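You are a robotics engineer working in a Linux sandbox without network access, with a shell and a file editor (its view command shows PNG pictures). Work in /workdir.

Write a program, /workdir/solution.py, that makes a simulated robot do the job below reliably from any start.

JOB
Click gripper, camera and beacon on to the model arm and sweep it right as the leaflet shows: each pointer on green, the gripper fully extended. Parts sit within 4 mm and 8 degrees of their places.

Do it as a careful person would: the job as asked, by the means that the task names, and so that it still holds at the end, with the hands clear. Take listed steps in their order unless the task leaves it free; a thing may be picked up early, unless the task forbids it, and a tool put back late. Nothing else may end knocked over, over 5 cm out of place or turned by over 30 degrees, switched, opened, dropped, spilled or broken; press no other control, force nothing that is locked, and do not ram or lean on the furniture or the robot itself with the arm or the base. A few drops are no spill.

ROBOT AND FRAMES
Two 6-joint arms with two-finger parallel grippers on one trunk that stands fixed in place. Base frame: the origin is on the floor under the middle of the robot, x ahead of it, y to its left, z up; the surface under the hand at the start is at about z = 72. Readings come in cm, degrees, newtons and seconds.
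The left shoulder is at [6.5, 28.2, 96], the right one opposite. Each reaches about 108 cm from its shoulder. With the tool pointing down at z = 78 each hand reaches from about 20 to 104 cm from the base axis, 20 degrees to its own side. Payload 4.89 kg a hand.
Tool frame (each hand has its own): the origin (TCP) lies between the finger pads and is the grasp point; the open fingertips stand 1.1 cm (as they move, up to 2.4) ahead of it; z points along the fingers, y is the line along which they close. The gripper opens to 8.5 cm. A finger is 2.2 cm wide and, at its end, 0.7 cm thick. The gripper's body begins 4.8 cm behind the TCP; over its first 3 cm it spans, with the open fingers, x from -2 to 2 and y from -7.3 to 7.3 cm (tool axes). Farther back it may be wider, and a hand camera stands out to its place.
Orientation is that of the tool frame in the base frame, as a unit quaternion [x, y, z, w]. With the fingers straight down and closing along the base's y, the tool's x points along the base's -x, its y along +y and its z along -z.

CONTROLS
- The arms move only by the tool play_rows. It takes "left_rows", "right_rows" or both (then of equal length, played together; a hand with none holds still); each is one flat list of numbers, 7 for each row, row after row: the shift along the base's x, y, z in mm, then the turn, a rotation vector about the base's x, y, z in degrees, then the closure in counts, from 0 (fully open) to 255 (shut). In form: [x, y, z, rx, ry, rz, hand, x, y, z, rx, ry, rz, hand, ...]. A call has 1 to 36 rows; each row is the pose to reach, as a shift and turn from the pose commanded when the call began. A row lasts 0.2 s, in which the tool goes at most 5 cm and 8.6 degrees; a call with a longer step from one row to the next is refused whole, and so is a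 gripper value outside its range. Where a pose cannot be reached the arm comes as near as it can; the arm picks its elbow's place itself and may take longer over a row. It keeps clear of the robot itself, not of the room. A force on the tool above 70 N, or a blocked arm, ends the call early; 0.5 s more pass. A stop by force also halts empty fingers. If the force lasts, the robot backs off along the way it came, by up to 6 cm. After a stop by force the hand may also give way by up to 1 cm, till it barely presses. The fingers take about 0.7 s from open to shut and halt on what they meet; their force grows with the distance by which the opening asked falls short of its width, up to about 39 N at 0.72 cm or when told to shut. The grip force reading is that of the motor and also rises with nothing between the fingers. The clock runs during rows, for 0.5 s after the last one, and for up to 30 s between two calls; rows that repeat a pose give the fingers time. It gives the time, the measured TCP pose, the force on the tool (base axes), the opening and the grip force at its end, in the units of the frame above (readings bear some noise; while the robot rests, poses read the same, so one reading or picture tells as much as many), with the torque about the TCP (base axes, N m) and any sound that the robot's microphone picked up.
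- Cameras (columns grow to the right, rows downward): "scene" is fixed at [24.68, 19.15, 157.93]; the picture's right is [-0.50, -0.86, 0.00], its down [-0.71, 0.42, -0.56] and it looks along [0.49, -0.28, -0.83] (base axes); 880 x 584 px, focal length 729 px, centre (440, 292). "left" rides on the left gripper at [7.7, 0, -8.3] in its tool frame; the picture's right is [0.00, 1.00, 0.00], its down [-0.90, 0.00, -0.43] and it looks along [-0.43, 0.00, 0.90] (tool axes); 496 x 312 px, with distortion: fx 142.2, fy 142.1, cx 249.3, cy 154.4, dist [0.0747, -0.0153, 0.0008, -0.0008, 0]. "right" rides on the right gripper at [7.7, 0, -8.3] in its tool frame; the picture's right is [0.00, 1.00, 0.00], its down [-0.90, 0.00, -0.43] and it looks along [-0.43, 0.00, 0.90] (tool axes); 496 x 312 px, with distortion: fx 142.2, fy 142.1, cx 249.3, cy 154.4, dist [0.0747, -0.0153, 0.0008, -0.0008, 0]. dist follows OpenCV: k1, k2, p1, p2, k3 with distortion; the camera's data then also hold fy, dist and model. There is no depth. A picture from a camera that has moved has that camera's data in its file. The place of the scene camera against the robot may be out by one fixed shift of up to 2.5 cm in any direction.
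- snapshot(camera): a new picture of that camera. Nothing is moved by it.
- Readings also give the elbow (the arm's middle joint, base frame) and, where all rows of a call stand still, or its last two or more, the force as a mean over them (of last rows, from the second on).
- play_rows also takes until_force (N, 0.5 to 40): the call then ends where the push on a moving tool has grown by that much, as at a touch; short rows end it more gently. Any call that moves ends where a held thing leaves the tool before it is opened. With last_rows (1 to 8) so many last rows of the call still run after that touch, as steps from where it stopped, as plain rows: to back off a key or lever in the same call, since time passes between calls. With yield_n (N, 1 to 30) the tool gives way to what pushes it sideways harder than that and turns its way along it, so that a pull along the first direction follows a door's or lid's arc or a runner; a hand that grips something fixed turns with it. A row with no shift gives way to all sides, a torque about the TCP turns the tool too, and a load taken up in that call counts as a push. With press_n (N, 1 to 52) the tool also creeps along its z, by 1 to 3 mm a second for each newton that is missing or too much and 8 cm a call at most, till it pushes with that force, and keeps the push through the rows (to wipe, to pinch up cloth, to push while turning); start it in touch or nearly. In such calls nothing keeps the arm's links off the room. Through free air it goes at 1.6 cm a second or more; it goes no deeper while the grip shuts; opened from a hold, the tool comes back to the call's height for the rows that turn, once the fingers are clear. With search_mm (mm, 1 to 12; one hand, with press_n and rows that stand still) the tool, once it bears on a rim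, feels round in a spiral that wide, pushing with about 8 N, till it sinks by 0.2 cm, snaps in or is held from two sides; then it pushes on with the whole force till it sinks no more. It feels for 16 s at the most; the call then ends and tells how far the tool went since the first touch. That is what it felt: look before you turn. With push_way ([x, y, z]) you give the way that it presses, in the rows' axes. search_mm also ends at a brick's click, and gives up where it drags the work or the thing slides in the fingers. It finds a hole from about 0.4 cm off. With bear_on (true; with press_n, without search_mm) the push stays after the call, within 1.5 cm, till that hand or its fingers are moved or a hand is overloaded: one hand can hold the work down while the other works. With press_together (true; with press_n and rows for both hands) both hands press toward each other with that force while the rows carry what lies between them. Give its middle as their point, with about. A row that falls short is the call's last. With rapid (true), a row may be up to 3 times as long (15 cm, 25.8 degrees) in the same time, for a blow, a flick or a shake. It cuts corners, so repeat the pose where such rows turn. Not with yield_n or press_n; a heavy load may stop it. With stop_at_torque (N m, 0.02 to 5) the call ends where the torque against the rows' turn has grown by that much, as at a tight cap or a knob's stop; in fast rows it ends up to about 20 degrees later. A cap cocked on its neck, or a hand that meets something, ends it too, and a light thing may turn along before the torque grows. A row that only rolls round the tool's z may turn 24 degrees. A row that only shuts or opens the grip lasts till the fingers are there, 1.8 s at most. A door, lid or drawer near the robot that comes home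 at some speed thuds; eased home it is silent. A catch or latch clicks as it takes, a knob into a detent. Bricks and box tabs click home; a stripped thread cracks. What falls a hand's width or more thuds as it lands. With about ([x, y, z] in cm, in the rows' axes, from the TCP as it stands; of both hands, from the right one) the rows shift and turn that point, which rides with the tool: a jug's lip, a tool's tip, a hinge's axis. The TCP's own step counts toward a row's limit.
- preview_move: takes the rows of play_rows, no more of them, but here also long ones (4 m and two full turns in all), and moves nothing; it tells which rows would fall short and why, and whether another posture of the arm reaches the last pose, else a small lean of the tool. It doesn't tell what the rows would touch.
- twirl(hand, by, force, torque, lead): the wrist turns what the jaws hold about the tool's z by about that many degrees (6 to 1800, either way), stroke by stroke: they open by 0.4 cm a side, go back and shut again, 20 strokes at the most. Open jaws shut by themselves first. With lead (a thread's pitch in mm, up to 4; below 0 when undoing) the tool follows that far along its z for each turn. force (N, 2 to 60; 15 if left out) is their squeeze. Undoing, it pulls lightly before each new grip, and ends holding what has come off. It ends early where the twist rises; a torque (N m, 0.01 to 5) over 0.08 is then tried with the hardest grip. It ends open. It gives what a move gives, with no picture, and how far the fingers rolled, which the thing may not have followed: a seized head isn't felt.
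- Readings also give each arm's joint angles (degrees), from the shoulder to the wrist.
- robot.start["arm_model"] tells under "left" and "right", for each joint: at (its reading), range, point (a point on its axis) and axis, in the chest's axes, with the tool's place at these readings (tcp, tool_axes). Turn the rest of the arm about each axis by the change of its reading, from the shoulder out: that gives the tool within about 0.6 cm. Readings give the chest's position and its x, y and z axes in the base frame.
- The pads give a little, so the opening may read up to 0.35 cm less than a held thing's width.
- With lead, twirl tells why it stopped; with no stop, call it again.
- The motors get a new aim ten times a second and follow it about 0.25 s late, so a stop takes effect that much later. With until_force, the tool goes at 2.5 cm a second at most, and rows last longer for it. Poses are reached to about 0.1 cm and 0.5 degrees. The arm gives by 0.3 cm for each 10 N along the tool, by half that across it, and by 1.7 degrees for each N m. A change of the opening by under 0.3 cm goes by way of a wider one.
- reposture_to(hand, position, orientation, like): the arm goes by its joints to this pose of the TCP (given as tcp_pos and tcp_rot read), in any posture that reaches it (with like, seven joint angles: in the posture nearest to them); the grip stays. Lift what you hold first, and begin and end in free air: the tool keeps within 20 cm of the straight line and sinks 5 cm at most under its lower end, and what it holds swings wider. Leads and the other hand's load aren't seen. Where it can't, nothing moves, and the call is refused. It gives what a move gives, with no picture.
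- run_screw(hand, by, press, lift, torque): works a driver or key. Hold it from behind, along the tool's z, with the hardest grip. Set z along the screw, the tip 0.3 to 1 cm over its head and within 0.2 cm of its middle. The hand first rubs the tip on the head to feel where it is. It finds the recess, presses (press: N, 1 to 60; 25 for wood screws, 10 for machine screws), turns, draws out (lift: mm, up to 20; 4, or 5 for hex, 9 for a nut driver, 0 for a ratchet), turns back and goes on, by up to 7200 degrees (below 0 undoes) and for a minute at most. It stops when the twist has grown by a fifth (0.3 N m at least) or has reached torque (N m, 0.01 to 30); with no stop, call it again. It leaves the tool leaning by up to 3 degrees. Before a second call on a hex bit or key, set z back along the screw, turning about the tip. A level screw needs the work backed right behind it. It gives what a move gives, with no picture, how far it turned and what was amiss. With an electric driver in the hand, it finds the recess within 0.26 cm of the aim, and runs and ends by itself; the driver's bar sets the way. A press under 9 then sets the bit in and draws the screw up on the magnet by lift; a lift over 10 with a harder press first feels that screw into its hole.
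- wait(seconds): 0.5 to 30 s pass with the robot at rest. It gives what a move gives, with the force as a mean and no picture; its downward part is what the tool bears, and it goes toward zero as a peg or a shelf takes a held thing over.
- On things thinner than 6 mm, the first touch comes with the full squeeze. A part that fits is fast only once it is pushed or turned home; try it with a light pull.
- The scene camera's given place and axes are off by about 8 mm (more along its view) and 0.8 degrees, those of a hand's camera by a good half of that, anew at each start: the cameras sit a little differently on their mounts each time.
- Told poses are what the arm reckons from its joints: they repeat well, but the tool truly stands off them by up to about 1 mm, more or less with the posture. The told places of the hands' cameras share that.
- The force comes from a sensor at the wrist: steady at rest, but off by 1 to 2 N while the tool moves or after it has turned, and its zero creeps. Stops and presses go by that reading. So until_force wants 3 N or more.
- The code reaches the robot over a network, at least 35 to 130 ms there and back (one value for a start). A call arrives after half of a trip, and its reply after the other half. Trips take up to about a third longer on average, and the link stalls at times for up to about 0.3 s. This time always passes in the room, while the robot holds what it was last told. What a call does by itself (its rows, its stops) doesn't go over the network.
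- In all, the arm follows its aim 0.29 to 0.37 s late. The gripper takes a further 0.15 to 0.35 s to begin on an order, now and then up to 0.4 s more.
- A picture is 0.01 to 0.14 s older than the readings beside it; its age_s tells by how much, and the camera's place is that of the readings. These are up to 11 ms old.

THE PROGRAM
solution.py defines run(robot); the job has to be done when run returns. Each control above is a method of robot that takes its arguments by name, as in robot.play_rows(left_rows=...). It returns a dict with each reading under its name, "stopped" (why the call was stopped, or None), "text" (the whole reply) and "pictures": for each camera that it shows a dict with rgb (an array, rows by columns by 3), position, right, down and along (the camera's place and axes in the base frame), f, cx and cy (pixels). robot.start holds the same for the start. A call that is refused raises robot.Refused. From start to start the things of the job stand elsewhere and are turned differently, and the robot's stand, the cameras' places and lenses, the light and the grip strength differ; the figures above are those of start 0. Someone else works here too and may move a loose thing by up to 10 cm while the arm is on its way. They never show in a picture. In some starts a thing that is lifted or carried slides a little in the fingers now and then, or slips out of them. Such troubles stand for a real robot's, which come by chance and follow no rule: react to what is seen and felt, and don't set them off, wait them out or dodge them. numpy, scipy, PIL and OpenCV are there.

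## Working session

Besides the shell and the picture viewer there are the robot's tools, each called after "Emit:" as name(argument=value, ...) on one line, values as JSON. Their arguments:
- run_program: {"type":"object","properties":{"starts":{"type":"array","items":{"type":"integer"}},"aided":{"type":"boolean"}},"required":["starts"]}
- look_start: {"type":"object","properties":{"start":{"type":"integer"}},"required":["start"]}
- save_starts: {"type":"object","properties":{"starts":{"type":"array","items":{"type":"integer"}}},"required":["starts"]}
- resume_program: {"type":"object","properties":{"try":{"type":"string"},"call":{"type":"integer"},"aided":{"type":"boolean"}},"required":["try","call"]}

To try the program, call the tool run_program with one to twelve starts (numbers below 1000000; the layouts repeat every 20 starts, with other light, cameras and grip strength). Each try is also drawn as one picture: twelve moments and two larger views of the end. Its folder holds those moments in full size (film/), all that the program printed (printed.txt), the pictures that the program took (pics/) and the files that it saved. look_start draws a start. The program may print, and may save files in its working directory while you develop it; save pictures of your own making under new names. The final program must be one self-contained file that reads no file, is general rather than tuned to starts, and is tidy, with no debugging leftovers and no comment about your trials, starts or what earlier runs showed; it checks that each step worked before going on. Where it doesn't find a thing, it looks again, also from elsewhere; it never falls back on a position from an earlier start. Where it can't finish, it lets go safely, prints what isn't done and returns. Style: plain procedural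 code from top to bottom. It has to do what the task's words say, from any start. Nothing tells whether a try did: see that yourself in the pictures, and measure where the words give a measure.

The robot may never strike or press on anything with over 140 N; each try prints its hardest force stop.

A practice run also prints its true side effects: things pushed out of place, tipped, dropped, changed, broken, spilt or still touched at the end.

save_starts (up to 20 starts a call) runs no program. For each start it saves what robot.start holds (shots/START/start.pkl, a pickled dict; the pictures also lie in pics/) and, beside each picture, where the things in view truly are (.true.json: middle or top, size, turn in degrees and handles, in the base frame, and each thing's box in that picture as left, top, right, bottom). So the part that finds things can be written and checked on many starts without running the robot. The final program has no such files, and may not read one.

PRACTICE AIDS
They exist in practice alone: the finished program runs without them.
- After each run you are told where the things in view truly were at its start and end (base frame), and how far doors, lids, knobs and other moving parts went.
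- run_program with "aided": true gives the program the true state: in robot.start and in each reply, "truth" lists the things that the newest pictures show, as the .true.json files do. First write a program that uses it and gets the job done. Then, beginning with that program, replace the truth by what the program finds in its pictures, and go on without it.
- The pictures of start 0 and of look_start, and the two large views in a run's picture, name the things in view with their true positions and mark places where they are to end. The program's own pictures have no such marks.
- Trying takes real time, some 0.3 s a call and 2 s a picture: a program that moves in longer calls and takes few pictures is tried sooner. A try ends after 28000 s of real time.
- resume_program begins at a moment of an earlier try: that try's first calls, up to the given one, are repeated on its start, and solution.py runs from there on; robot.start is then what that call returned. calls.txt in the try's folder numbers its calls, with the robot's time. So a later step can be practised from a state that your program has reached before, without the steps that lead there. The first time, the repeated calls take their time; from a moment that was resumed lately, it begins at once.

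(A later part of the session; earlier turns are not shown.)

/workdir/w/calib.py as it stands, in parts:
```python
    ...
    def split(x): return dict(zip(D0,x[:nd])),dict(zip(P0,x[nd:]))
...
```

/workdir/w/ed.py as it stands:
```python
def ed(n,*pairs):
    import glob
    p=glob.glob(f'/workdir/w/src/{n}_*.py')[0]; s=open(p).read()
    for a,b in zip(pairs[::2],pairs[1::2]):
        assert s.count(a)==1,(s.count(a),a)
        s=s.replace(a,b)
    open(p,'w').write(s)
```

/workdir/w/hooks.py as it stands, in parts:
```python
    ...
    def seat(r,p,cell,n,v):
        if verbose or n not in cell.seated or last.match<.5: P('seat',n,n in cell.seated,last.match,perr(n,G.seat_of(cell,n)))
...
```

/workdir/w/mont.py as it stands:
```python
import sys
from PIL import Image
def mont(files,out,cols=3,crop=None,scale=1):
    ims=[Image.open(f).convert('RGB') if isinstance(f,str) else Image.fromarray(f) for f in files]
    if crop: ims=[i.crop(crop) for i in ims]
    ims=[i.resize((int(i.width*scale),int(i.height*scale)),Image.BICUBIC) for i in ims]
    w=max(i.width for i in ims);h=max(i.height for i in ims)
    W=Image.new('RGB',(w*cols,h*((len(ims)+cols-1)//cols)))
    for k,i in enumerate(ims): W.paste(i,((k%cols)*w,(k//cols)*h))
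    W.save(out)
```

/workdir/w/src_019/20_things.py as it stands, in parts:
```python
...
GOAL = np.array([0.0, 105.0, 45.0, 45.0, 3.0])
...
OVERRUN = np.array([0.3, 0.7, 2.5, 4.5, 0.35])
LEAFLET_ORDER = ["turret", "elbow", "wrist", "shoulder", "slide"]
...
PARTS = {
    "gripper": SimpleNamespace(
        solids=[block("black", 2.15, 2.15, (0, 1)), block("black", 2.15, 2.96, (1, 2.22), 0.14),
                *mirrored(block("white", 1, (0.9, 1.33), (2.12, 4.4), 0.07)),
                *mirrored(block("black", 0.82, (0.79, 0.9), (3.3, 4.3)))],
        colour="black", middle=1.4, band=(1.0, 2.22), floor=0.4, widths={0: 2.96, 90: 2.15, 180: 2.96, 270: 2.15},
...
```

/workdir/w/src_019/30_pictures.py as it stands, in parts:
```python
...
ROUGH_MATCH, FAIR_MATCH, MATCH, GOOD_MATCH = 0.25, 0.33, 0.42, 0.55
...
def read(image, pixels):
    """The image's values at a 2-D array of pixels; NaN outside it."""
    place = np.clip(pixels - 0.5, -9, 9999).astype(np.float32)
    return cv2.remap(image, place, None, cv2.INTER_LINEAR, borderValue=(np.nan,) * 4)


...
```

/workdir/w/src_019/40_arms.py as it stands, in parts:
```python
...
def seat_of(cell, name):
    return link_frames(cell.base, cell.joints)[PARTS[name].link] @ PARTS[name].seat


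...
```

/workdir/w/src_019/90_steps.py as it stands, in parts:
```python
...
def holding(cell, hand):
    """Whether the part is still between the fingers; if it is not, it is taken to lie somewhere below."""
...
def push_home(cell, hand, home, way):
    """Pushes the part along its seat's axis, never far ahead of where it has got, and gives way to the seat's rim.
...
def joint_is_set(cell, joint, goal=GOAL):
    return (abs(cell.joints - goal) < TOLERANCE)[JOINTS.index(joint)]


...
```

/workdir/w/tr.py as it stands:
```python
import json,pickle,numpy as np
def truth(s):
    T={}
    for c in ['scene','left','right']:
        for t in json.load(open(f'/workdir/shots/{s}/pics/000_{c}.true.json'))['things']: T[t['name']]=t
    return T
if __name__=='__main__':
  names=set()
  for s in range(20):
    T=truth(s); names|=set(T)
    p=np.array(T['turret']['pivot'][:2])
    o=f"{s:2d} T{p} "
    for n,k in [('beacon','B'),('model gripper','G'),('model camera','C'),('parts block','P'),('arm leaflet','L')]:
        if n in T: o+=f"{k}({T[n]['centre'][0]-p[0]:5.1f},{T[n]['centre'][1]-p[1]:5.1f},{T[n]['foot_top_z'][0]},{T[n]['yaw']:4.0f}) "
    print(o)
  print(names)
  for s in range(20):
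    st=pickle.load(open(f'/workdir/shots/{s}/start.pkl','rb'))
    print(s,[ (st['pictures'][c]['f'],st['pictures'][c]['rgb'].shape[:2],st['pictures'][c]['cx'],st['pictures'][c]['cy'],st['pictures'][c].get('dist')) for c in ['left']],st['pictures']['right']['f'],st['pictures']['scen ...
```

```bash
cd /workdir/w && cat build.py hooks.py ed.py load.py f1.py; cat dry.py; ls; ls /workdir
```

```text
import glob,sys
s=''.join(open(f).read() for f in sorted(glob.glob('/workdir/w/src/*.py')))
mode=sys.argv[1] if len(sys.argv)>1 else 'dev'
RES=''
if len(sys.argv)>2:
    RES=f'''    devrun.resume(globals(), {sys.argv[2]}, {sys.argv[3]})
'''
if mode!='final':
    s+=f'''

_run = run
def run(robot):
    import sys, traceback
    sys.path.insert(0, '/workdir/w')
    import devrun, hooks
    rec = devrun.Rec(robot); hooks.install(globals(), rec, {mode=='dev'}, {int(mode[4:] or 1) if mode.startswith('drop') else 0})
{RES}    try: _run(rec)
    except Exception: traceback.print_exc(file=sys.stdout)
'''
open('/workdir/solution.py','w').write(s); print(len(s.splitlines()))
import time,traceback,sys,numpy as np
from types import SimpleNamespace
NAMES={'gripper':'model gripper','camera':'model camera','beacon':'beacon'}
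def install(g,rec,verbose=True,drop=False):
    np.set_printoptions(precision=2,suppress=True,linewidth=200)
    G=SimpleNamespace(**g); last=SimpleNamespace(match=0,t0=time.process_time())
    def wrap(name,after=None,before=None):
        f=g[name]
        def w(*a,**k):
            pre=before(*a,**k) if before else None
            r=f(*a,**k)
            if after: after(r,pre,*a,**k)
            return r
        g[name]=w
    def P(*a): print(f'[{rec.n}]',*a,flush=True)
    def tj():
        T=rec.truth
        try: return np.array([T['turret']['now'],T['upper arm']['now']+90,T['forearm']['now'],T['wrist']['now'],T['slide']['now']])
        except KeyError: return None
    def merr(cell):
        j=tj()
        if j is None: return f'{cell.base[:3,3]} {cell.joints}'
        return f"db{cell.base[:3,3]-(rec.truth['turret']['pivot'][:2]+[72])} yaw{np.degrees(np.arctan2(cell.base[1,0],cell.base[0,0])):.1f} j{j} dj{cell.joints-j}"
    def perr(name,pose):
        t=rec.truth.get(NAMES[name])
        if not t: return str(pose[:3,3])
        h={'gripper':2.2,'camera':1.9,'beacon':1.9}[name]
        return f"d{G.carry(pose,G.Z*h)-t['centre']} dyaw{(np.degrees(np.arctan2(pose[1,0],pose[0,0]))-t['yaw']+90)%180-90:.0f} tilt{np.degrees(np.arccos(min(1,pose[2,2]))):.0f}/{t['tilt']}"
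    wrap('fit',lambda r,*a:setattr(last,'match',round(float(r[1]),2)))
    wrap('fit_mount',lambda r,p,cell,hand,v:P('mount',hand.side,r,last.match,hand.mount_error[:3,3],merr(cell)))
    wrap('survey',lambda r,p,cell:P('survey',cell.leaflet[0].centre))
    wrap('locate',lambda r,p,cell,n:P('locate',n,round(cell.matches[n],2),perr(n,cell.loose[n])))
    wrap('look_at_part',lambda r,p,cell,n,gs:r or P('  not at',gs[:3,3]))
    wrap('still_there',lambda r,p,cell,n:(verbose or not r or last.match<.5) and P('  there',r,last.match,perr(n,cell.loose[n])))
    wrap('pick_up',lambda r,p,cell,n,pl:P('pick',n,r,pl.hand.side,'w',pl.width,pl.hand.opening,'tilt%.0f'%np.degrees(np.arccos(-pl.grasp[2,2]))))
    def hold(r,p,cell,hand,v):
        d=G.difference(p,hand.hold)
        if verbose or np.linalg.norm(d[0])>.12 or abs(d[1][1])>2: P('  hold',d[0],d[1][1].round(1),perr(hand.held,hand.tool@hand.hold))
    wrap('fit_hold',hold,lambda cell,hand,v:hand.hold)
    wrap('fit_model',lambda r,p,cell,views,*a:(not r or (verbose and len(views)==1)) and P('  model',r,len(views),last.match,merr(cell) if cell.base is not None else ''))
    wrap('look_at_model',lambda r,p,cell,*a,**k:verbose and P('look',last.match,merr(cell)))
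    log=[]
    def fol(r,p,cell,hand,tools,**k):
        d=G.difference(tools[-1],hand.tool); log.append((d[0],hand.force,hand.opening,d[1]))
    wrap('follow',fol)
    def push(r,p,cell,hand,home,way):
        P('push',r,hand.side,G.difference(home,hand.tool)[0],'Fz',[round(float((l[1]-p)@way),1) for l in log],'F',log[-1][1]-p if log else '')
    wrap('push_home',push,lambda cell,hand,*a:(log.clear(),hand.force)[1])
    wrap('shift_part',lambda r,p,cell,n:P('shift',n,r,cell.hand.side,cell.loose[n][:3,3]))
    wrap('look_at_seat',lambda r,p,cell,n:P('  on seat?',n,r,last.match))
    wrap('set_down',lambda r,p,cell,hand,pose:r and P('set_down',pose[:3,3]))
    last.tf=-1
    def trav(r,p,cell,hand,goal,*a):
        if not r and last.tf!=rec.n and not a: last.tf=rec.n; P('  travel failed',hand.side,goal[:3,3],hand.tool[:3,3])
    wrap('travel',trav)
    def seat(r,p,cell,n,v):
        if verbose or n not in cell.seated or last.match<.5: P('seat',n,n in cell.seated,last.match,perr(n,G.seat_of(cell,n)))
    wrap('check_seat',seat)
    def stroke(r,p,cell,j,pl):
        P('stroke',j,pl.hand.side,round(pl.end,1),'op',[l[2] for l in log[3:-2]][::2],'dF',[int(np.linalg.norm(l[1]-log[2][1])) for l in log[3:]] if len(log)>3 else log)
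    wrap('stroke',stroke,lambda *a:log.clear())
    wrap('set_joint',lambda r,p,cell,j,*a:verbose or P('  ',j,merr(cell)))
    def keep(cell,*a):
        import pickle,os
        d=dict(vars(cell)); d['robot']=None; d['overview']=[]; d['reply']=None
        pickle.dump(d,open(os.path.join(getattr(rec,'dir','.') if 'dir' in vars(rec) else '.',f'cell_{rec.n}.pkl'),'wb'))
    for n in ('click_on','set_joint','inspect'): wrap(n,None,keep)
    wrap('clear_hands',lambda r,p,cell:P('end',merr(cell),cell.seated,'cpu',round(time.process_time()-last.t0)))
    def rest(r,p,cell,n,spot,views):
        import pickle
        if 'dir' not in vars(rec):
            d=dict(vars(cell)); d['robot']=None; d['overview']=[]; d['reply']=None
            with open('rest.pkl','ab') as f: pickle.dump((rec.n,SimpleNamespace(**d),n,spot,views,rec.truth.get(NAMES[n]),r),f)
    wrap('fit_resting',rest)
    if drop:
        f0=g['follow']; done=set(); rng=np.random.default_rng(int(abs(rec.start['left_tcp_pos'][0])*100)+drop)
        mode={n:rng.choice(['way','way','end','seat']) for n in NAMES}
        def follow(cell,hand,tools,**k):
            tools=list(tools); n=hand.held
            if n and n not in done and (len(tools)>15 if mode[n]!='seat' else np.linalg.norm((tools[-1]@hand.hold)[:3,3]-G.seat_of(cell,n)[:3,3])<2):
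                done.add(n); cut=len(tools) if mode[n]=='seat' else int(len(tools)*(rng.uniform(.15,.8) if mode[n]=='way' else rng.uniform(.8,1)))
                f0(cell,hand,tools[:cut]); G.set_opening(hand,hand.opening+1); f0(cell,hand,[hand.aim]*4)
                if mode[n]=='seat': f0(cell,hand,G.straight(hand.aim,G.frame(G.Z*3.5)@hand.aim))
                hand.closure=255; f0(cell,hand,[hand.aim]*4); P('TEST DROP',n,mode[n],hand.tool[:3,3],hand.opening)
                return False
            return f0(cell,hand,tools,**k)
        g['follow']=follow
def ed(n,*pairs):
    import glob
    p=glob.glob(f'/workdir/w/src/{n}_*.py')[0]; s=open(p).read()
    for a,b in zip(pairs[::2],pairs[1::2]):
        assert s.count(a)==1,(s.count(a),a)
        s=s.replace(a,b)
    open(p,'w').write(s)
import os,glob,pickle,sys
def load(upto='99'):
    g={}
    for f in sorted(glob.glob('/workdir/w/'+os.environ.get('SRC','src')+'/*.py')):
        if f.split('/')[-1][:2]<=upto: exec(compile(open(f).read(),f,'exec'),g)
    return g
from rp import *
import pickle,copy
g=load('99'); G=SimpleNamespace(**g); globals().update({k:v for k,v in g.items() if not k.startswith('__')})
c=[x for x in __import__('r2').cases() if x[0]=='021_start6'][-1]; cell=c[2]; cell.loose['gripper']=c[-1][0]; cell.overview=[]
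print(c[1],cell.joints,cell.leaflet[0].points.round(0),vars(cell.hands['left'].arm))
pose=cell.loose['gripper']
for joints in (PACKED,cell.joints):
  cell.joints=joints
  for h in cell.hands.values():
    for pitch in (25,35,47,60,68,75,82):
        o=''
        for roll in range(0,360,15):
            t=frame(pose[:3,3])@pinch(roll,pitch,1.35+1.1*np.sin(np.radians(pitch)),.4,0,3)
            s=strain(h.arm,np.concatenate([backed(t),raised(t,Z)])).max()
            if np.isfinite(s):
                o+=' %d:%.1f/%.1f/%.1f'%(roll,s,clearance(h.arm,backed(t),hand_balls(4.6),standing_model(cell)).min(),clearance(h.arm,backed(t),hand_balls(4.6),room(cell)).min())
        print(h.side,pitch,o)
"""kinematic dry run of the whole program with perfect perception"""
from rp import *
import pickle,time,sys,traceback
from plan_test import setup,g,G
from scipy.spatial.transform import Rotation as R
cases=[]
def install(cell,log):
    def follow(cell,hand,tools,**k):
        tools=list(tools); log['rows']+=len(tools)+1; log['calls']+=1+len(tools)//26
        hand.aim=hand.tool=tools[-1]; op=8.53-0.0336*hand.closure
        hand.opening=max(op,log.get('w',0)) if hand.closure>250 else op
        cell.reply={'heard':'snap','stopped':None}
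        if not np.isfinite(G.posture(hand.arm,np.array(tools))).all(): log['o']+=' UNREACH '
        return True
    g['follow']=follow
    def snap(cell,hand): log['calls']+=1; return SimpleNamespace(told=hand.tool@hand.mount)
    g['snapshot']=snap
    g['fit_model']=lambda *a:True
    def mount(cell,hand,v): hand.calibrated=True; return True
    g['fit_mount']=mount
    g['fit_part']=lambda cell,name,pose,*a:(pose,.8)
    g['fit_hold']=lambda *a:None
    g['find_spots']=lambda cell,name,v:[cell.loose[name][:3,3]]
    g['fit_resting']=lambda cell,name,s,v:(cell.loose[name],.8)
    g['find_model']=lambda *a:True
    g['find_leaflet']=lambda *a:None
    g['take_stock']=lambda cell:(G.park(cell,cell.hands['right']),G.survey(cell))
    def spots(cell,name):
        pts=np.array([(x,y,72.) for x in range(50,70,3) for y in range(-20,21,4)])
        gaps=G.least_gap(pts[:,None]+G.Z*1.1,3,G.standing_model(cell)+G.loose_solids(cell,name)+cell.leaflet)
        sc=np.minimum(gaps,3.5)-np.linalg.norm(pts[:,:2]-(62,0),axis=1)/8; out=[]
        for _ in range(5):
            out.append(pts[sc.argmax()]); sc[np.linalg.norm(pts-out[-1],axis=1)<7]=-99
        return out
    g['free_spots']=spots
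    def pick(cell,n,pl):
        log['w']=pl.width; r=G.pick_up(cell,n,pl); log['o']+=f"{n[0]}{pl.hand.side[0]}{np.degrees(np.arccos(-pl.grasp[2,2])):.0f}{'' if r else '!'} "; return r
    g['pick_up']=pick
    def stroke(cell,j,pl):
        log['w']=pl.width; j0=cell.joints; G.stroke(cell,j,pl); cell.joints=cell.joints if cell.joints is j0 else np.where(np.arange(5)==G.JOINTS.index(j),pl.end,cell.joints); log['o']+=f"{j[:2]}{pl.hand.side[0]}>{pl.end:.0f} "
    g['stroke']=stroke
    def shift(cell,n):
        log['w']=2; r=G.shift_part(cell,n); log['o']+='SHIFT ' if r else 'noshift '; return r
    g['shift_part']=shift
    def route(cell,hand,goal,m):
        t=time.process_time(); r=G.route(cell,hand,goal,m); t=time.process_time()-t; log['rt']+=t
        if r and hand.held: log['o']+='(z%.0f/%d) '%(max(x[2,3] for x in r),len(r))
        if t>1 or (r is None and m<1):
            log['o']+=f"[{'FAIL' if r is None else 'slow'} {t:.1f} m{m}] "
            cases.append((log['s'],G.obstacles(cell)+hand.neighbour,G.load_balls(hand),hand.arm,hand.aim,goal))
        return r
    g['route']=route
if __name__=='__main__':
  mode=sys.argv[1]
  for s in map(int,sys.argv[2:]):
    cell=setup(s%20); log=dict(rows=0,calls=0,o='',rt=0,s=s); install(cell,log); t=time.process_time(); rng=np.random.default_rng(s); cell.random=np.random.default_rng(s)
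    if mode=='one':
        names=list(G.PARTS); k=rng.choice([0,0,1,1,2]); cell.seated=names[:k]
        for n in cell.seated: del cell.loose[n]
    if mode!='plain':
        for n in G.PARTS if mode=='drop' else [names[k]]:
            while True:
                c=cell.loose[n][:3,3] if rng.random()<.4 else G.seat_of(cell,n)[:3,3]
                spot=np.r_[c[:2]+rng.normal(0,4,2),72]; ps=G.resting_poses(n,spot,rng.choice([0,90,90,90,90,180] if n!='beacon' else [0,90,90]))
                p=ps[rng.integers(len(ps))]
                if abs(p[2,2])<.5 and min(abs(p[2,0]),abs(p[2,1]))>.3: continue
                if G.least_gap(G.carry(p,G.corners_of(n)),0,G.standing_model(cell)+G.loose_solids(cell,n)+cell.leaflet)>.05: break
            cell.loose[n]=p; log['o']+=f"{n[0]}@{(p[:2,3]-cell.base[:2,3]).round()}/{np.degrees(np.arccos(p[2,2])):.0f} "
    try:
        if mode=='one': g['take_stock'](cell); g['click_on'](cell,names[k])
        else: g['work'](cell); g['clear_hands'](cell)
    except G.Stuck as e: log['o']+='STUCK '+str(e)
    print(s,log['o'],len(G.undone(cell)),'rows',log['rows'],'calls',log['calls'],'cpu %.0f route %.0f'%(time.process_time()-t,log['rt']),flush=True)
    pickle.dump(cases,open(f'cases_{mode}_{sys.argv[2]}.pkl','wb'))
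D.pkl
__pycache__
a.png
all0.png
all1.png
all2.png
all3.png
b.png
b1.py
b2.py
build.py
c.png
c17.pkl
c19.pkl
calib.py
calib2.py
calib3.py
camgr.py
cases.pkl
cases_drop_20.pkl
cases_drop_35.pkl
cases_one_100.pkl
cases_one_109.pkl
cases_one_160.pkl
cases_one_181.pkl
cases_plain_0.pkl
cases_plain_10.pkl
cases_plain_13.pkl
cases_plain_20.pkl
cases_plain_30.pkl
cases_plain_5.pkl
dbg1.py
dbg2.py
dbg3.py
dbg4.py
dev.py
devrun.py
dry.py
ed.py
f1.py
final_020.py
geo.py
hard.pkl
holds.py
hooks.py
ins_18_2_.pkl
ins_18_7_.pkl
kin.py
leaf0.png
load.py
model0.png
mont.py
o.png
o1.txt
o2.txt
ov.py
p1.txt
p2.txt
part.py
plan_test.py
r2.py
replay.py
rest.py
rp.py
rt.py
s1.py
s2.py
show.py
slips.py
src
src_017
src_018
src_019
t.py
tr.py
truth.txt
pics
runs
shots
solution.py
start0
w
```

```bash
cd /workdir && ls runs | tail -40; cat w/devrun.py w/rp.py w/show.py; ls runs/021_start7 | head -30
```

```text
011_start0
012_start17
012_start19
012_start4
012_start6
013_start1
014_start1
015_start1
016_start0
016_start17
016_start19
016_start4
017_start0
017_start17
017_start19
017_start4
018_start11
018_start12
018_start15
018_start17
018_start19
018_start2
018_start3
018_start7
019_start10
019_start13
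019_start14
019_start16
019_start18
019_start5
019_start8
019_start9
020_start104
020_start137
021_start1
021_start12
021_start15
021_start3
021_start6
021_start7
"""dev wrapper: records replies, logs estimates against truth"""
import pickle,time,traceback,sys,os,numpy as np
sys.path.insert(0,'/workdir/w')
def rundir(run):
    import glob
    return glob.glob('/workdir/runs/%03d_start%s'%(run if isinstance(run,tuple) else (run,'*')))[0]
class Rec:
    def __init__(s,robot):
        s._r=robot; s.start=robot.start; s.Refused=robot.Refused; s.f=open('log.pkl','wb'); pickle.dump(('start',{},robot.start),s.f); s.truth={}; s.n=0; s.note(robot.start)
    def note(s,r):
        s.truth.update({t['name']:t for t in r.get('truth') or []})
    def __getattr__(s,name):
        def call(**kw):
            r=getattr(s._r,name)(**kw); s.n+=1; pickle.dump((name,kw,r),s.f); s.f.flush(); s.note(r)
            if r.get('stopped') or r.get('heard'): print('   [%d]'%s.n,str(r.get('stopped'))[:70],r.get('heard'))
            return r
        return call
class End(BaseException): pass
class Replay:
    class Refused(Exception): pass
    def __init__(s,run,stop=10**9):
        import glob
        s.dir=rundir(run)
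        s.f=open(s.dir+'/log.pkl','rb'); s.start=pickle.load(s.f)[2]; s.truth={}; s.n=0; s.stop=stop; s.note(s.start)
    note=Rec.note
    def __getattr__(s,name):
        def call(**kw):
            try: n,k,r=pickle.load(s.f)
            except EOFError: raise End('log ends')
            s.n+=1
            if n!=name or s.n>s.stop: raise End(f'diverged at {s.n}: {n} vs {name}')
            s.note(r)
            if r.get('stopped') or r.get('heard'): print('   [%d]'%s.n,str(r.get('stopped'))[:70],r.get('heard'))
            return r
        return call
def entries(run):
    import glob
    f=open(rundir(run)+'/log.pkl','rb')
    while True:
        try: yield pickle.load(f)
        except EOFError: return

def resume(g,run,call):
    from types import SimpleNamespace
    d=pickle.load(open(rundir(run)+f'/cell_{call}.pkl','rb')); b0=g['begin']
    def begin(robot):
        cell=SimpleNamespace(**d); cell.robot=robot; g['take_readings'](cell,robot.play_rows(left_rows=[0]*6+[cell.hands['left'].closure])); return cell
    g['begin']=begin; g['take_stock']=lambda cell:None; g['part_order']=lambda cell:list(g['PARTS'])
from load import load
from devrun import *
from types import SimpleNamespace
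from mont import mont
import cv2
np.set_printoptions(precision=2,suppress=True,linewidth=200)
def overlay(G,v,solids,n,k=3,box=None,reach=2,centre=None):
    e=G.find_edges(v,solids,n,reach)
    im=np.clip(v.image*200,0,255).astype(np.uint8); im=cv2.resize(im,None,fx=k,fy=k,interpolation=cv2.INTER_CUBIC)
    if e is not None:
        for q in G.pixels_of(v,e.points): cv2.circle(im,tuple(int(c*k) for c in q),0,(255,255,0),-1)
        for q,w,o in zip(e.pixels,e.weight,e.offset): cv2.circle(im,tuple(int(c*k) for c in q),1 if k>3 else 0,(255,0,255) if w>.3 and abs(o)<.7 else (0,200,255) if w<=.3 else (255,0,0),-1)
    if box:
        c=centre if centre is not None else np.median(e.pixels,0) if e is not None else (248,156)
        c=np.clip(np.array(c).astype(int),(box//2,box//2),(496-box//2,312-box//2)); im=im[(c[1]-box//2)*k:(c[1]+box//2)*k,(c[0]-box//2)*k:(c[0]+box//2)*k]
    return im
def watch(g,keep):
    fit0=g['fit']
    def fit(views,bodies,frames_at,backdrops,spread,reaches):
        r=fit0(views,bodies,frames_at,backdrops,spread,reaches)
        keep.append(SimpleNamespace(views=views,n=sum(map(len,bodies)),change=r[0],match=r[1],solids=[g['placed'](zip(frames_at(r[0],v),bodies))+b for v,b in zip(views,backdrops)]))
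        return r
    g['fit']=fit
import sys,numpy as np
from devrun import entries
from load import load
from types import SimpleNamespace
from scipy.spatial.transform import Rotation as R
np.set_printoptions(precision=2,suppress=True,linewidth=220)
a=sys.argv; run=tuple(map(int,a[1].split(','))); run=run if len(run)>1 else run[0]
lo,hi=int(a[2]),int(a[3])
for i,(n,k,r) in enumerate(entries(run)):
    if lo<=i<=hi:
        side='left' if 'left_rows' in k or k.get('camera')=='left' else 'right'
        if 't' not in r: print(i,n); continue
        T={t['name']:t for t in r.get('truth') or []}
        j=[T[x]['now'] if x in T else None for x in ('turret','upper arm','forearm','wrist','slide')] if T else ''
        rows=np.reshape(k.get(side+'_rows',[]),(-1,7))
        print(i,n[:5],side[0],len(rows),rows[-1,6] if len(rows) else '',k.get('until_force',''),'t%.0f'%r['t'],np.array(r[side+'_tcp_pos']),R.from_quat(r[side+'_tcp_rot']).as_matrix()[:,2],'F',np.array(r[side+'_ft_force']),'M',np.array(r[side+'_moment']),r[side+'_opening'],r[side+'_finger_force'],(r.get('stopped') or '')[:40],r.get('heard') or '',j)
calls.txt
cell_178.pkl
cell_262.pkl
cell_31.pkl
cell_317.pkl
cell_336.pkl
cell_356.pkl
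cell_374.pkl
cell_396.pkl
cell_416.pkl
cell_439.pkl
cell_519.pkl
film
film.png
log.pkl
pics
printed.txt
rest.pkl
solution.py
```

```bash
cd /workdir/w && cat > snd.py <<'E'
import glob,pickle,re,collections,sys
for d in sorted(glob.glob('/workdir/runs/0*')):
    if d.split('/')[-1][:3]<sys.argv[1]: continue
    try: t=open(d+'/printed.txt').read()
    except: continue
    L=[l.strip() for l in t.splitlines() if re.match(r'\s+\[\d+\]',l)]
    print(d.split('/')[-1],' | '.join(re.sub(r' None','',l)[:60] for l in L))
E
python snd.py 012; export OMP_NUM_THREADS=1; python show.py 21,7 160 180
```

```text
012_start17 
012_start19 
012_start4 
012_start6 
013_start1 [50] snap | [80] snap | [111] snap
014_start1 
015_start1 
016_start0 [50] snap | [121] stopped in row 13 (right hand): the force on the tool  | [145] stopped in row 13 (right hand): the force on the tool  | [162] stopped in row 16 (right hand): the held thing left th
016_start17 [50] snap | [104] stopped in row 11 (left hand): the held thing left the
016_start19 
016_start4 [50] snap | [141] stopped in row 21 (right hand): the held thing left th
017_start0 [50] snap | [93] stopped in row 13 (left hand): the force on the tool ch | [150] stopped in row 12 (left hand): the force on the tool c | [221] snap | [253] snap
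017_start17 [51] snap | [106] stopped in row 13 (left hand): the force on the tool c | [144] stopped in row 13 (left hand): the force on the tool c | [162] stopped in row 14 (left hand): the force on the tool c | [181] stopped in row 13 (left hand): the force on the tool c | [199] stopped in row 14 (left hand): the force on the tool c | [310] stopped in row 14 (left hand): the force on the tool c
017_start19 [67] snap | [97] snap | [129] snap
017_start4 [51] snap | [81] snap | [112] snap
018_start11 [68] snap | [99] snap | [133] snap
018_start12 [99] snap | [128] snap | [159] snap
018_start15 [114] snap | [145] snap | [175] snap
018_start17 [53] snap | [76] stopped in row 26 (left hand): the held thing left the 
018_start19 [71] snap | [121] snap | [153] snap
018_start2 [53] snap | [77] stopped in row 26 (left hand): the held thing left the  | [105] stopped in row 13 (left hand): the force on the tool c | [122] stopped in row 23 (left hand): the held thing left the | [147] snap | [179] snap
018_start3 [94] snap | [125] snap | [156] snap
018_start7 [53] snap | [85] snap | [165] snap
019_start10 [55] snap | [84] snap | [115] snap
019_start13 [54] snap | [83] snap | [112] snap
019_start14 [56] snap | [77] stopped in row 10 (left hand): the held thing left the  | [92] stopped in row 12 (left hand): the held thing left the  | [159] snap | [189] snap
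019_start16 [55] snap | [84] snap | [116] snap
019_start18 [54] snap | [85] snap | [116] snap
019_start5 [54] snap | [84] snap | [114] snap
019_start8 [55] snap | [84] snap | [114] snap
019_start9 [54] snap | [84] snap | [115] snap
020_start104 
020_start137 
021_start1 [87] snap | [117] snap | [142] thud | [168] snap
021_start12 [49] thud | [74] snap | [149] snap | [179] snap
021_start15 [64] thud, thud
021_start3 [47] thud | [114] stopped in row 14 (right hand): the force on the tool  | [174] snap | [198] thud | [286] snap | [316] snap
021_start6 [46] thud
021_start7 [126] stopped in row 12 (right hand): the force on the tool  | [171] snap | [172] pop | [192] stopped in row 13 (right hand): the held thing left th | [254] snap | [309] snap | [387] thud | [464] stopped in row 13 (right hand): the force on the tool  | [512] snap
160 snapshot
161 play_ r 4 253.0  t404 [62.07 -3.97 75.67] [-0. -0. -1.] F [-0.2 -0.2  0.4] M [ 0.03 -0.04  0.03] 2.99 21.7   [-45.0, -90.0, 0.0, 89.8, -0.0]
162 play_ r 9 253.0  t407 [62.05 -3.94 79.21] [-0. -0. -1.] F [-0.6  0.3 -0.4] M [-0.04 -0.08  0.01] 2.99 21.5   [-45.0, -90.0, 0.0, 89.8, -0.0]
163 play_ r 26 253.0  t413 [78.16 -4.73 96.21] [-0. -0. -1.] F [2.3 1.  6.7] M [-0.17  0.36  0.01] 2.99 22.1   [-45.0, -90.0, 0.0, 89.8, -0.0]
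164 play_ r 12 253.0  t416 [80.21 -5.87 94.32] [-0. -0. -1.] F [2.1 1.1 8.1] M [-0.17  0.34  0.01] 2.99 21.9   [-45.0, -90.0, 0.0, 89.8, -0.0]
165 snapshot
166 play_ r 6 253.0  t418 [80.2  -5.84 92.31] [-0. -0. -1.] F [2.3 1.6 7.8] M [-0.25  0.34  0.02] 2.99 21.2   [-45.0, -90.0, 0.0, 89.8, -0.0]
167 snapshot
168 play_ r 3 253.0  t420 [80.2  -5.87 91.95] [-0.   -0.01 -1.  ] F [2.3 1.1 7.5] M [-0.15  0.36  0.  ] 2.99 21.5   [-45.0, -90.0, 0.0, 89.8, -0.0]
169 play_ r 4 253.0  t422 [80.19 -5.85 91.61] [-0.   -0.01 -1.  ] F [1.9 1.1 8.4] M [-0.17  0.31  0.01] 2.99 21.2   [-45.0, -90.0, -0.0, 89.8, -0.0]
170 play_ r 4 253.0  t423 [80.19 -5.87 91.25] [-0.   -0.01 -1.  ] F [2.4 1.1 8.1] M [-0.22  0.38  0.  ] 2.99 21.6   [-45.0, -90.0, -0.0, 89.8, -0.0]
171 play_ r 5 253.0  t425 [80.19 -5.88 90.98] [-0.01 -0.01 -1.  ] F [ 2.5  0.7 10.3] M [-0.14  0.44  0.05] 2.99 21.6  snap [-44.9, -90.0, -0.0, 89.5, -0.0]
172 play_ r 4 117.0  t427 [80.25 -5.8  90.88] [-0.01 -0.01 -1.  ] F [2.3 1.5 7.9] M [-0.22  0.34  0.  ] 4.61 0.1  pop [-44.7, -90.0, -0.0, 89.5, -0.0]
173 play_ r 8 117.0  t429 [80.19 -5.82 95.91] [-0.01 -0.01 -1.  ] F [2.6 1.5 8.2] M [-0.21  0.39 -0.01] 4.61 0.0   [-44.7, -90.0, -0.0, 89.5, -0.0]
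174 snapshot
175 play_ r 16 0.0  t434 [77.56 -2.5  93.27] [ 0.48 -0.43 -0.77] F [ 1.4 -0.1  3.6] M [ 0.18  0.43 -0.08] 8.53 0.0   [-44.7, -90.0, -0.0, 89.5, -0.0]
176 snapshot
177 play_ r 20 0.0  t438 [79.26 -7.64 94.63] [ 0.22  0.38 -0.9 ] F [2.  0.3 4.9] M [-0.32  0.44  0.13] 8.53 0.2   [-44.7, -90.0, -0.0, 89.5, -0.0]
178 snapshot
179 play_ r 26 0.0  t445 [67.04  8.44 81.09] [ 0.05  0.09 -0.99] F [1.4 0.7 4.9] M [-0.17  0.26  0.03] 8.53 0.0   [-44.7, -90.0, -0.0, 89.5, -0.0]
180 snapshot
```

```bash
cd /workdir/w && cat > e1.py <<'E'
from ed import ed
ed('50','''def follow(cell, hand, tools, **options):''','''def listen(cell, hand):
    """A snap tells that a part has latched, a pop that it has come off: the held one, or else the nearest."""
    for sound in str(cell.reply.get("heard")).split(", "):
        if sound in ("snap", "pop") and cell.base is not None:
            name = hand.held or min(PARTS, key=lambda name: norm((seat_of(cell, name) - hand.tool)[:3, 3]))
            cell.latched[name] = sound == "snap"


def follow(cell, hand, tools, **options):''',
'''**options))
        if cell.reply["stopped"]:''','''**options))
        listen(cell, hand)
        if cell.reply["stopped"]:''')
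ed('70','''matches={}, seated=[], overview=[], failures=0, random=np.random.default_rng(0))''',
'''matches={}, seated=[], latched=dict.fromkeys(PARTS, False), overview=[], failures=0,
                           random=np.random.default_rng(0))''')
ed('90','''    Returns whether it clicked, and how far short of its seat it came to a halt."""''','''    Returns how far short of its seat it came to a halt."""''',
'''        if "snap" in str(cell.reply.get("heard")):
            return True, 0.0
''','''        if cell.latched[hand.held]:
            return 0.0
''',
'''    return False, short if holding(cell, hand) else np.inf''','''    return short if holding(cell, hand) else np.inf''',
'''    name, depth = hand.held, PARTS[hand.held].depth

''','''    name, depth = hand.held, PARTS[hand.held].depth
    cell.latched[name] = False

''',
'''        clicked, short = push_home(cell, hand, home, way)
        if short < 0.25:
            if not clicked:
''','''        if push_home(cell, hand, home, way) < 0.25:
            if not cell.latched[name]:
''',
'''    """Measures a part on its seat, and books it as seated or as loose."""''','''    """Measures a part on its seat. It is booked as seated if it has latched and sits true, or else as loose."""''',
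'''    if match > ROUGH_MATCH and norm(shift) < 0.3 and norm(turn) < 7:''','''    if cell.latched[name] and match > ROUGH_MATCH and norm(shift) < 0.3 and norm(turn) < 7:''',
'''    missed = 0
    for attempt in range(16):''','''    cell.seated, missed = [other for other in cell.seated if other != name], 0
    for attempt in range(16):''',
'''def click_on(cell, name):''','''def is_on(cell, name):
    return name in cell.seated and cell.latched[name]


def click_on(cell, name):''',
'''                if name in cell.seated:
                    return''','''                if is_on(cell, name):
                    return''',
'''    end[index] = plan.end + OVERRUN[index] * (1 + 0.2 * cell.failures) * np.sign(plan.end - cell.joints[index])
''','''    onward = 1 if joint == "slide" else np.sign(plan.end - cell.joints[index])
    end[index] = plan.end + onward * OVERRUN[index] * (1 + 0.2 * cell.failures)
''',
'''def set_joint(cell, joint, goal=GOAL):
    for attempt in range(6):
        if joint_is_set(cell, joint, goal):
            return''','''def set_joint(cell, joint, goal=GOAL):
    """Moves a joint until it is seen at its goal. The slide is drawn against its stop even if it looks extended."""
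    for attempt in range(6):
        if joint_is_set(cell, joint, goal) and (attempt or joint != "slide"):
            return''',
'''for name in PARTS if name not in cell.seated]''','''for name in PARTS if not is_on(cell, name)]''',
'''        for name in order:
            if name not in cell.seated:
                click_on(cell, name)
        for joint in LEAFLET_ORDER:
            set_joint(cell, joint)
''','''        for joint in LEAFLET_ORDER:
            for name in order:
                if not is_on(cell, name):
                    click_on(cell, name)
            set_joint(cell, joint)
''')
E
python e1.py && cat plan_test.py | head -40
```

```text
from rp import *
import pickle,time,sys
from tr import truth
g=load('99'); G=SimpleNamespace(**g)
LEAF={17:(96.9,17.1,-75),19:(102.2,-.8,-102),4:(98.9,11,-73),6:(111.1,28,-90)}
def setup(s):
    st=pickle.load(open(f'/workdir/shots/{s}/start.pkl','rb')); T=truth(s)
    cell=G.begin(SimpleNamespace(start=st)); p=T['turret']['pivot']; cell.base=G.frame((p[0],p[1],72))
    L=LEAF.get(s) or ((*T['arm leaflet']['centre'][:2],T['arm leaflet']['yaw']) if 'arm leaflet' in T else (p[0]+26,p[1]+24,-90))
    pose=G.frame((L[0],L[1],72),G.Z*(L[2]+90))@G.frame((-9.65,0,0))
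    side = [(-0.8, 0, 0), G.LEAFLET_TOP + (-0.4, 0, 0.8), G.LEAFLET_TOP + (7, 0, 0.8), (20.5, 0, 0)]
    cell.leaflet=[G.solid('white',G.carry(pose,[c+G.Y*e for c in side for e in(-24,24)]))]
    for n,k in zip(G.PARTS,['model gripper','model camera','beacon']):
        cell.loose[n]=G.frame(T[k]['centre'][:2]+[72],G.Z*T[k]['yaw'])
    if s==17: cell.loose['beacon']=G.frame((69.01,14.87,73.19),G.Z*30)@G.spin(G.Y,91)
    cell.hands['left'].calibrated=True
    return cell
def desc(h,t):
    a=np.degrees(G.posture(h.arm,t)); return f"b{a[2]:.0f}/p{a[3]:.0f}/s{a[4]:.0f}/r{a[5]:.0f}"
if __name__=='__main__':
  g['free_spots']=lambda cell,name:[np.array([cell.base[0,3]-16,y,72]) for y in(0,-8,8)]
  for s in map(int,sys.argv[1:]):
    cell=setup(s); t=time.time(); order=G.part_order(cell); o=f'{s} '
    for n in order:
        for k in range(2):
            pl=G.plan_seating(cell,n,cell.loose[n]); d=pl is not None
            pl=pl or G.plan_standing(cell,n)
            if not pl: o+='NONE'; break
            cell.hand=pl.hand; pl.hand.calibrated=True
            o+=f"| {n[0]}{'' if d else '*'} {pl.hand.side[0]} w{pl.width} bite{G.covered(pl.grasp,pl.width,G.PARTS[n].band,G.PARTS[n].face):.2f} tilt{np.degrees(np.arccos(-pl.grasp[2,2])):.0f} {desc(pl.hand,pl.target@pl.turn@pl.grasp)} "
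            if d: del cell.loose[n]; cell.seated.append(n); break
            cell.loose[n]=pl.target@pl.turn
    o+=f' {time.time()-t:.1f}s\n   '; t=time.time()
    for j in G.LEAFLET_ORDER:
        while not G.joint_is_set(cell,j):
            try: pl=G.plan_stroke(cell,j)
            except G.Stuck as e: o+=str(e); cell.joints=G.with_joint(cell,G.JOINTS.index(j),G.GOAL[G.JOINTS.index(j)]).joints; break
            cell.hand=pl.hand; pl.hand.calibrated=True
            z=(G.link_frames(cell.base,cell.joints)[pl.link]@pl.grasp)[:3,2]
            cell.joints=G.with_joint(cell,G.JOINTS.index(j),pl.end).joints
```

```bash
cd /workdir/w && export OMP_NUM_THREADS=1 OPENBLAS_NUM_THREADS=1 && python - <<'E'
s=open('dry.py').read()
s=s.replace("""cell.reply={'heard':'snap','stopped':None}
""","""cell.reply={'heard':'snap' if hand.held and np.linalg.norm((hand.tool@hand.hold-G.seat_of(cell,hand.held))[:3,3])<.3 else None,'stopped':None}; G.listen(cell,hand)
""").replace("cell.seated=names[:k]\n","cell.seated=names[:k]; cell.latched.update(dict.fromkeys(cell.seated,True))\n")
open('dry.py','w').write(s)
E
(python dry.py plain 0 2 > o1.txt 2>&1 &  python dry.py one 100 101 102 > o2.txt 2>&1; wait); cat o1.txt o2.txt; rm -rf src_022; cp -r src src_022; python build.py quiet
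```

```text
0 gl8 (z98/21) cl12 (z96/19) bl4 (z81/14) tul>0 ell>45 wrl>45 [slow 1.1 m2.5] shr>105 [slow 1.0 m2.5] slr>3  0 rows 1996 calls 238 cpu 22 route 11
2 gl25 (z95/17) cl12 (z94/26) bl4 (z81/9) tul>0 ell>45 wrl>45 shr>105 slr>3  0 rows 2141 calls 243 cpu 23 route 11
100 c@[11. 17.]/90 (z78/10) SHIFT cl35 (z78/37) cl12 (z94/54)  6 rows 720 calls 87 cpu 20 route 3
101 g@[-2. 15.]/180 gl135 (z85/34) gr25 (z124/62) [slow 2.0 m0.1]  7 rows 693 calls 84 cpu 6 route 5
102 c@[12. 20.]/90 (z82/30) SHIFT cr35 (z80/34) cl12 (z94/23)  6 rows 877 calls 103 cpu 11 route 4
1574
```

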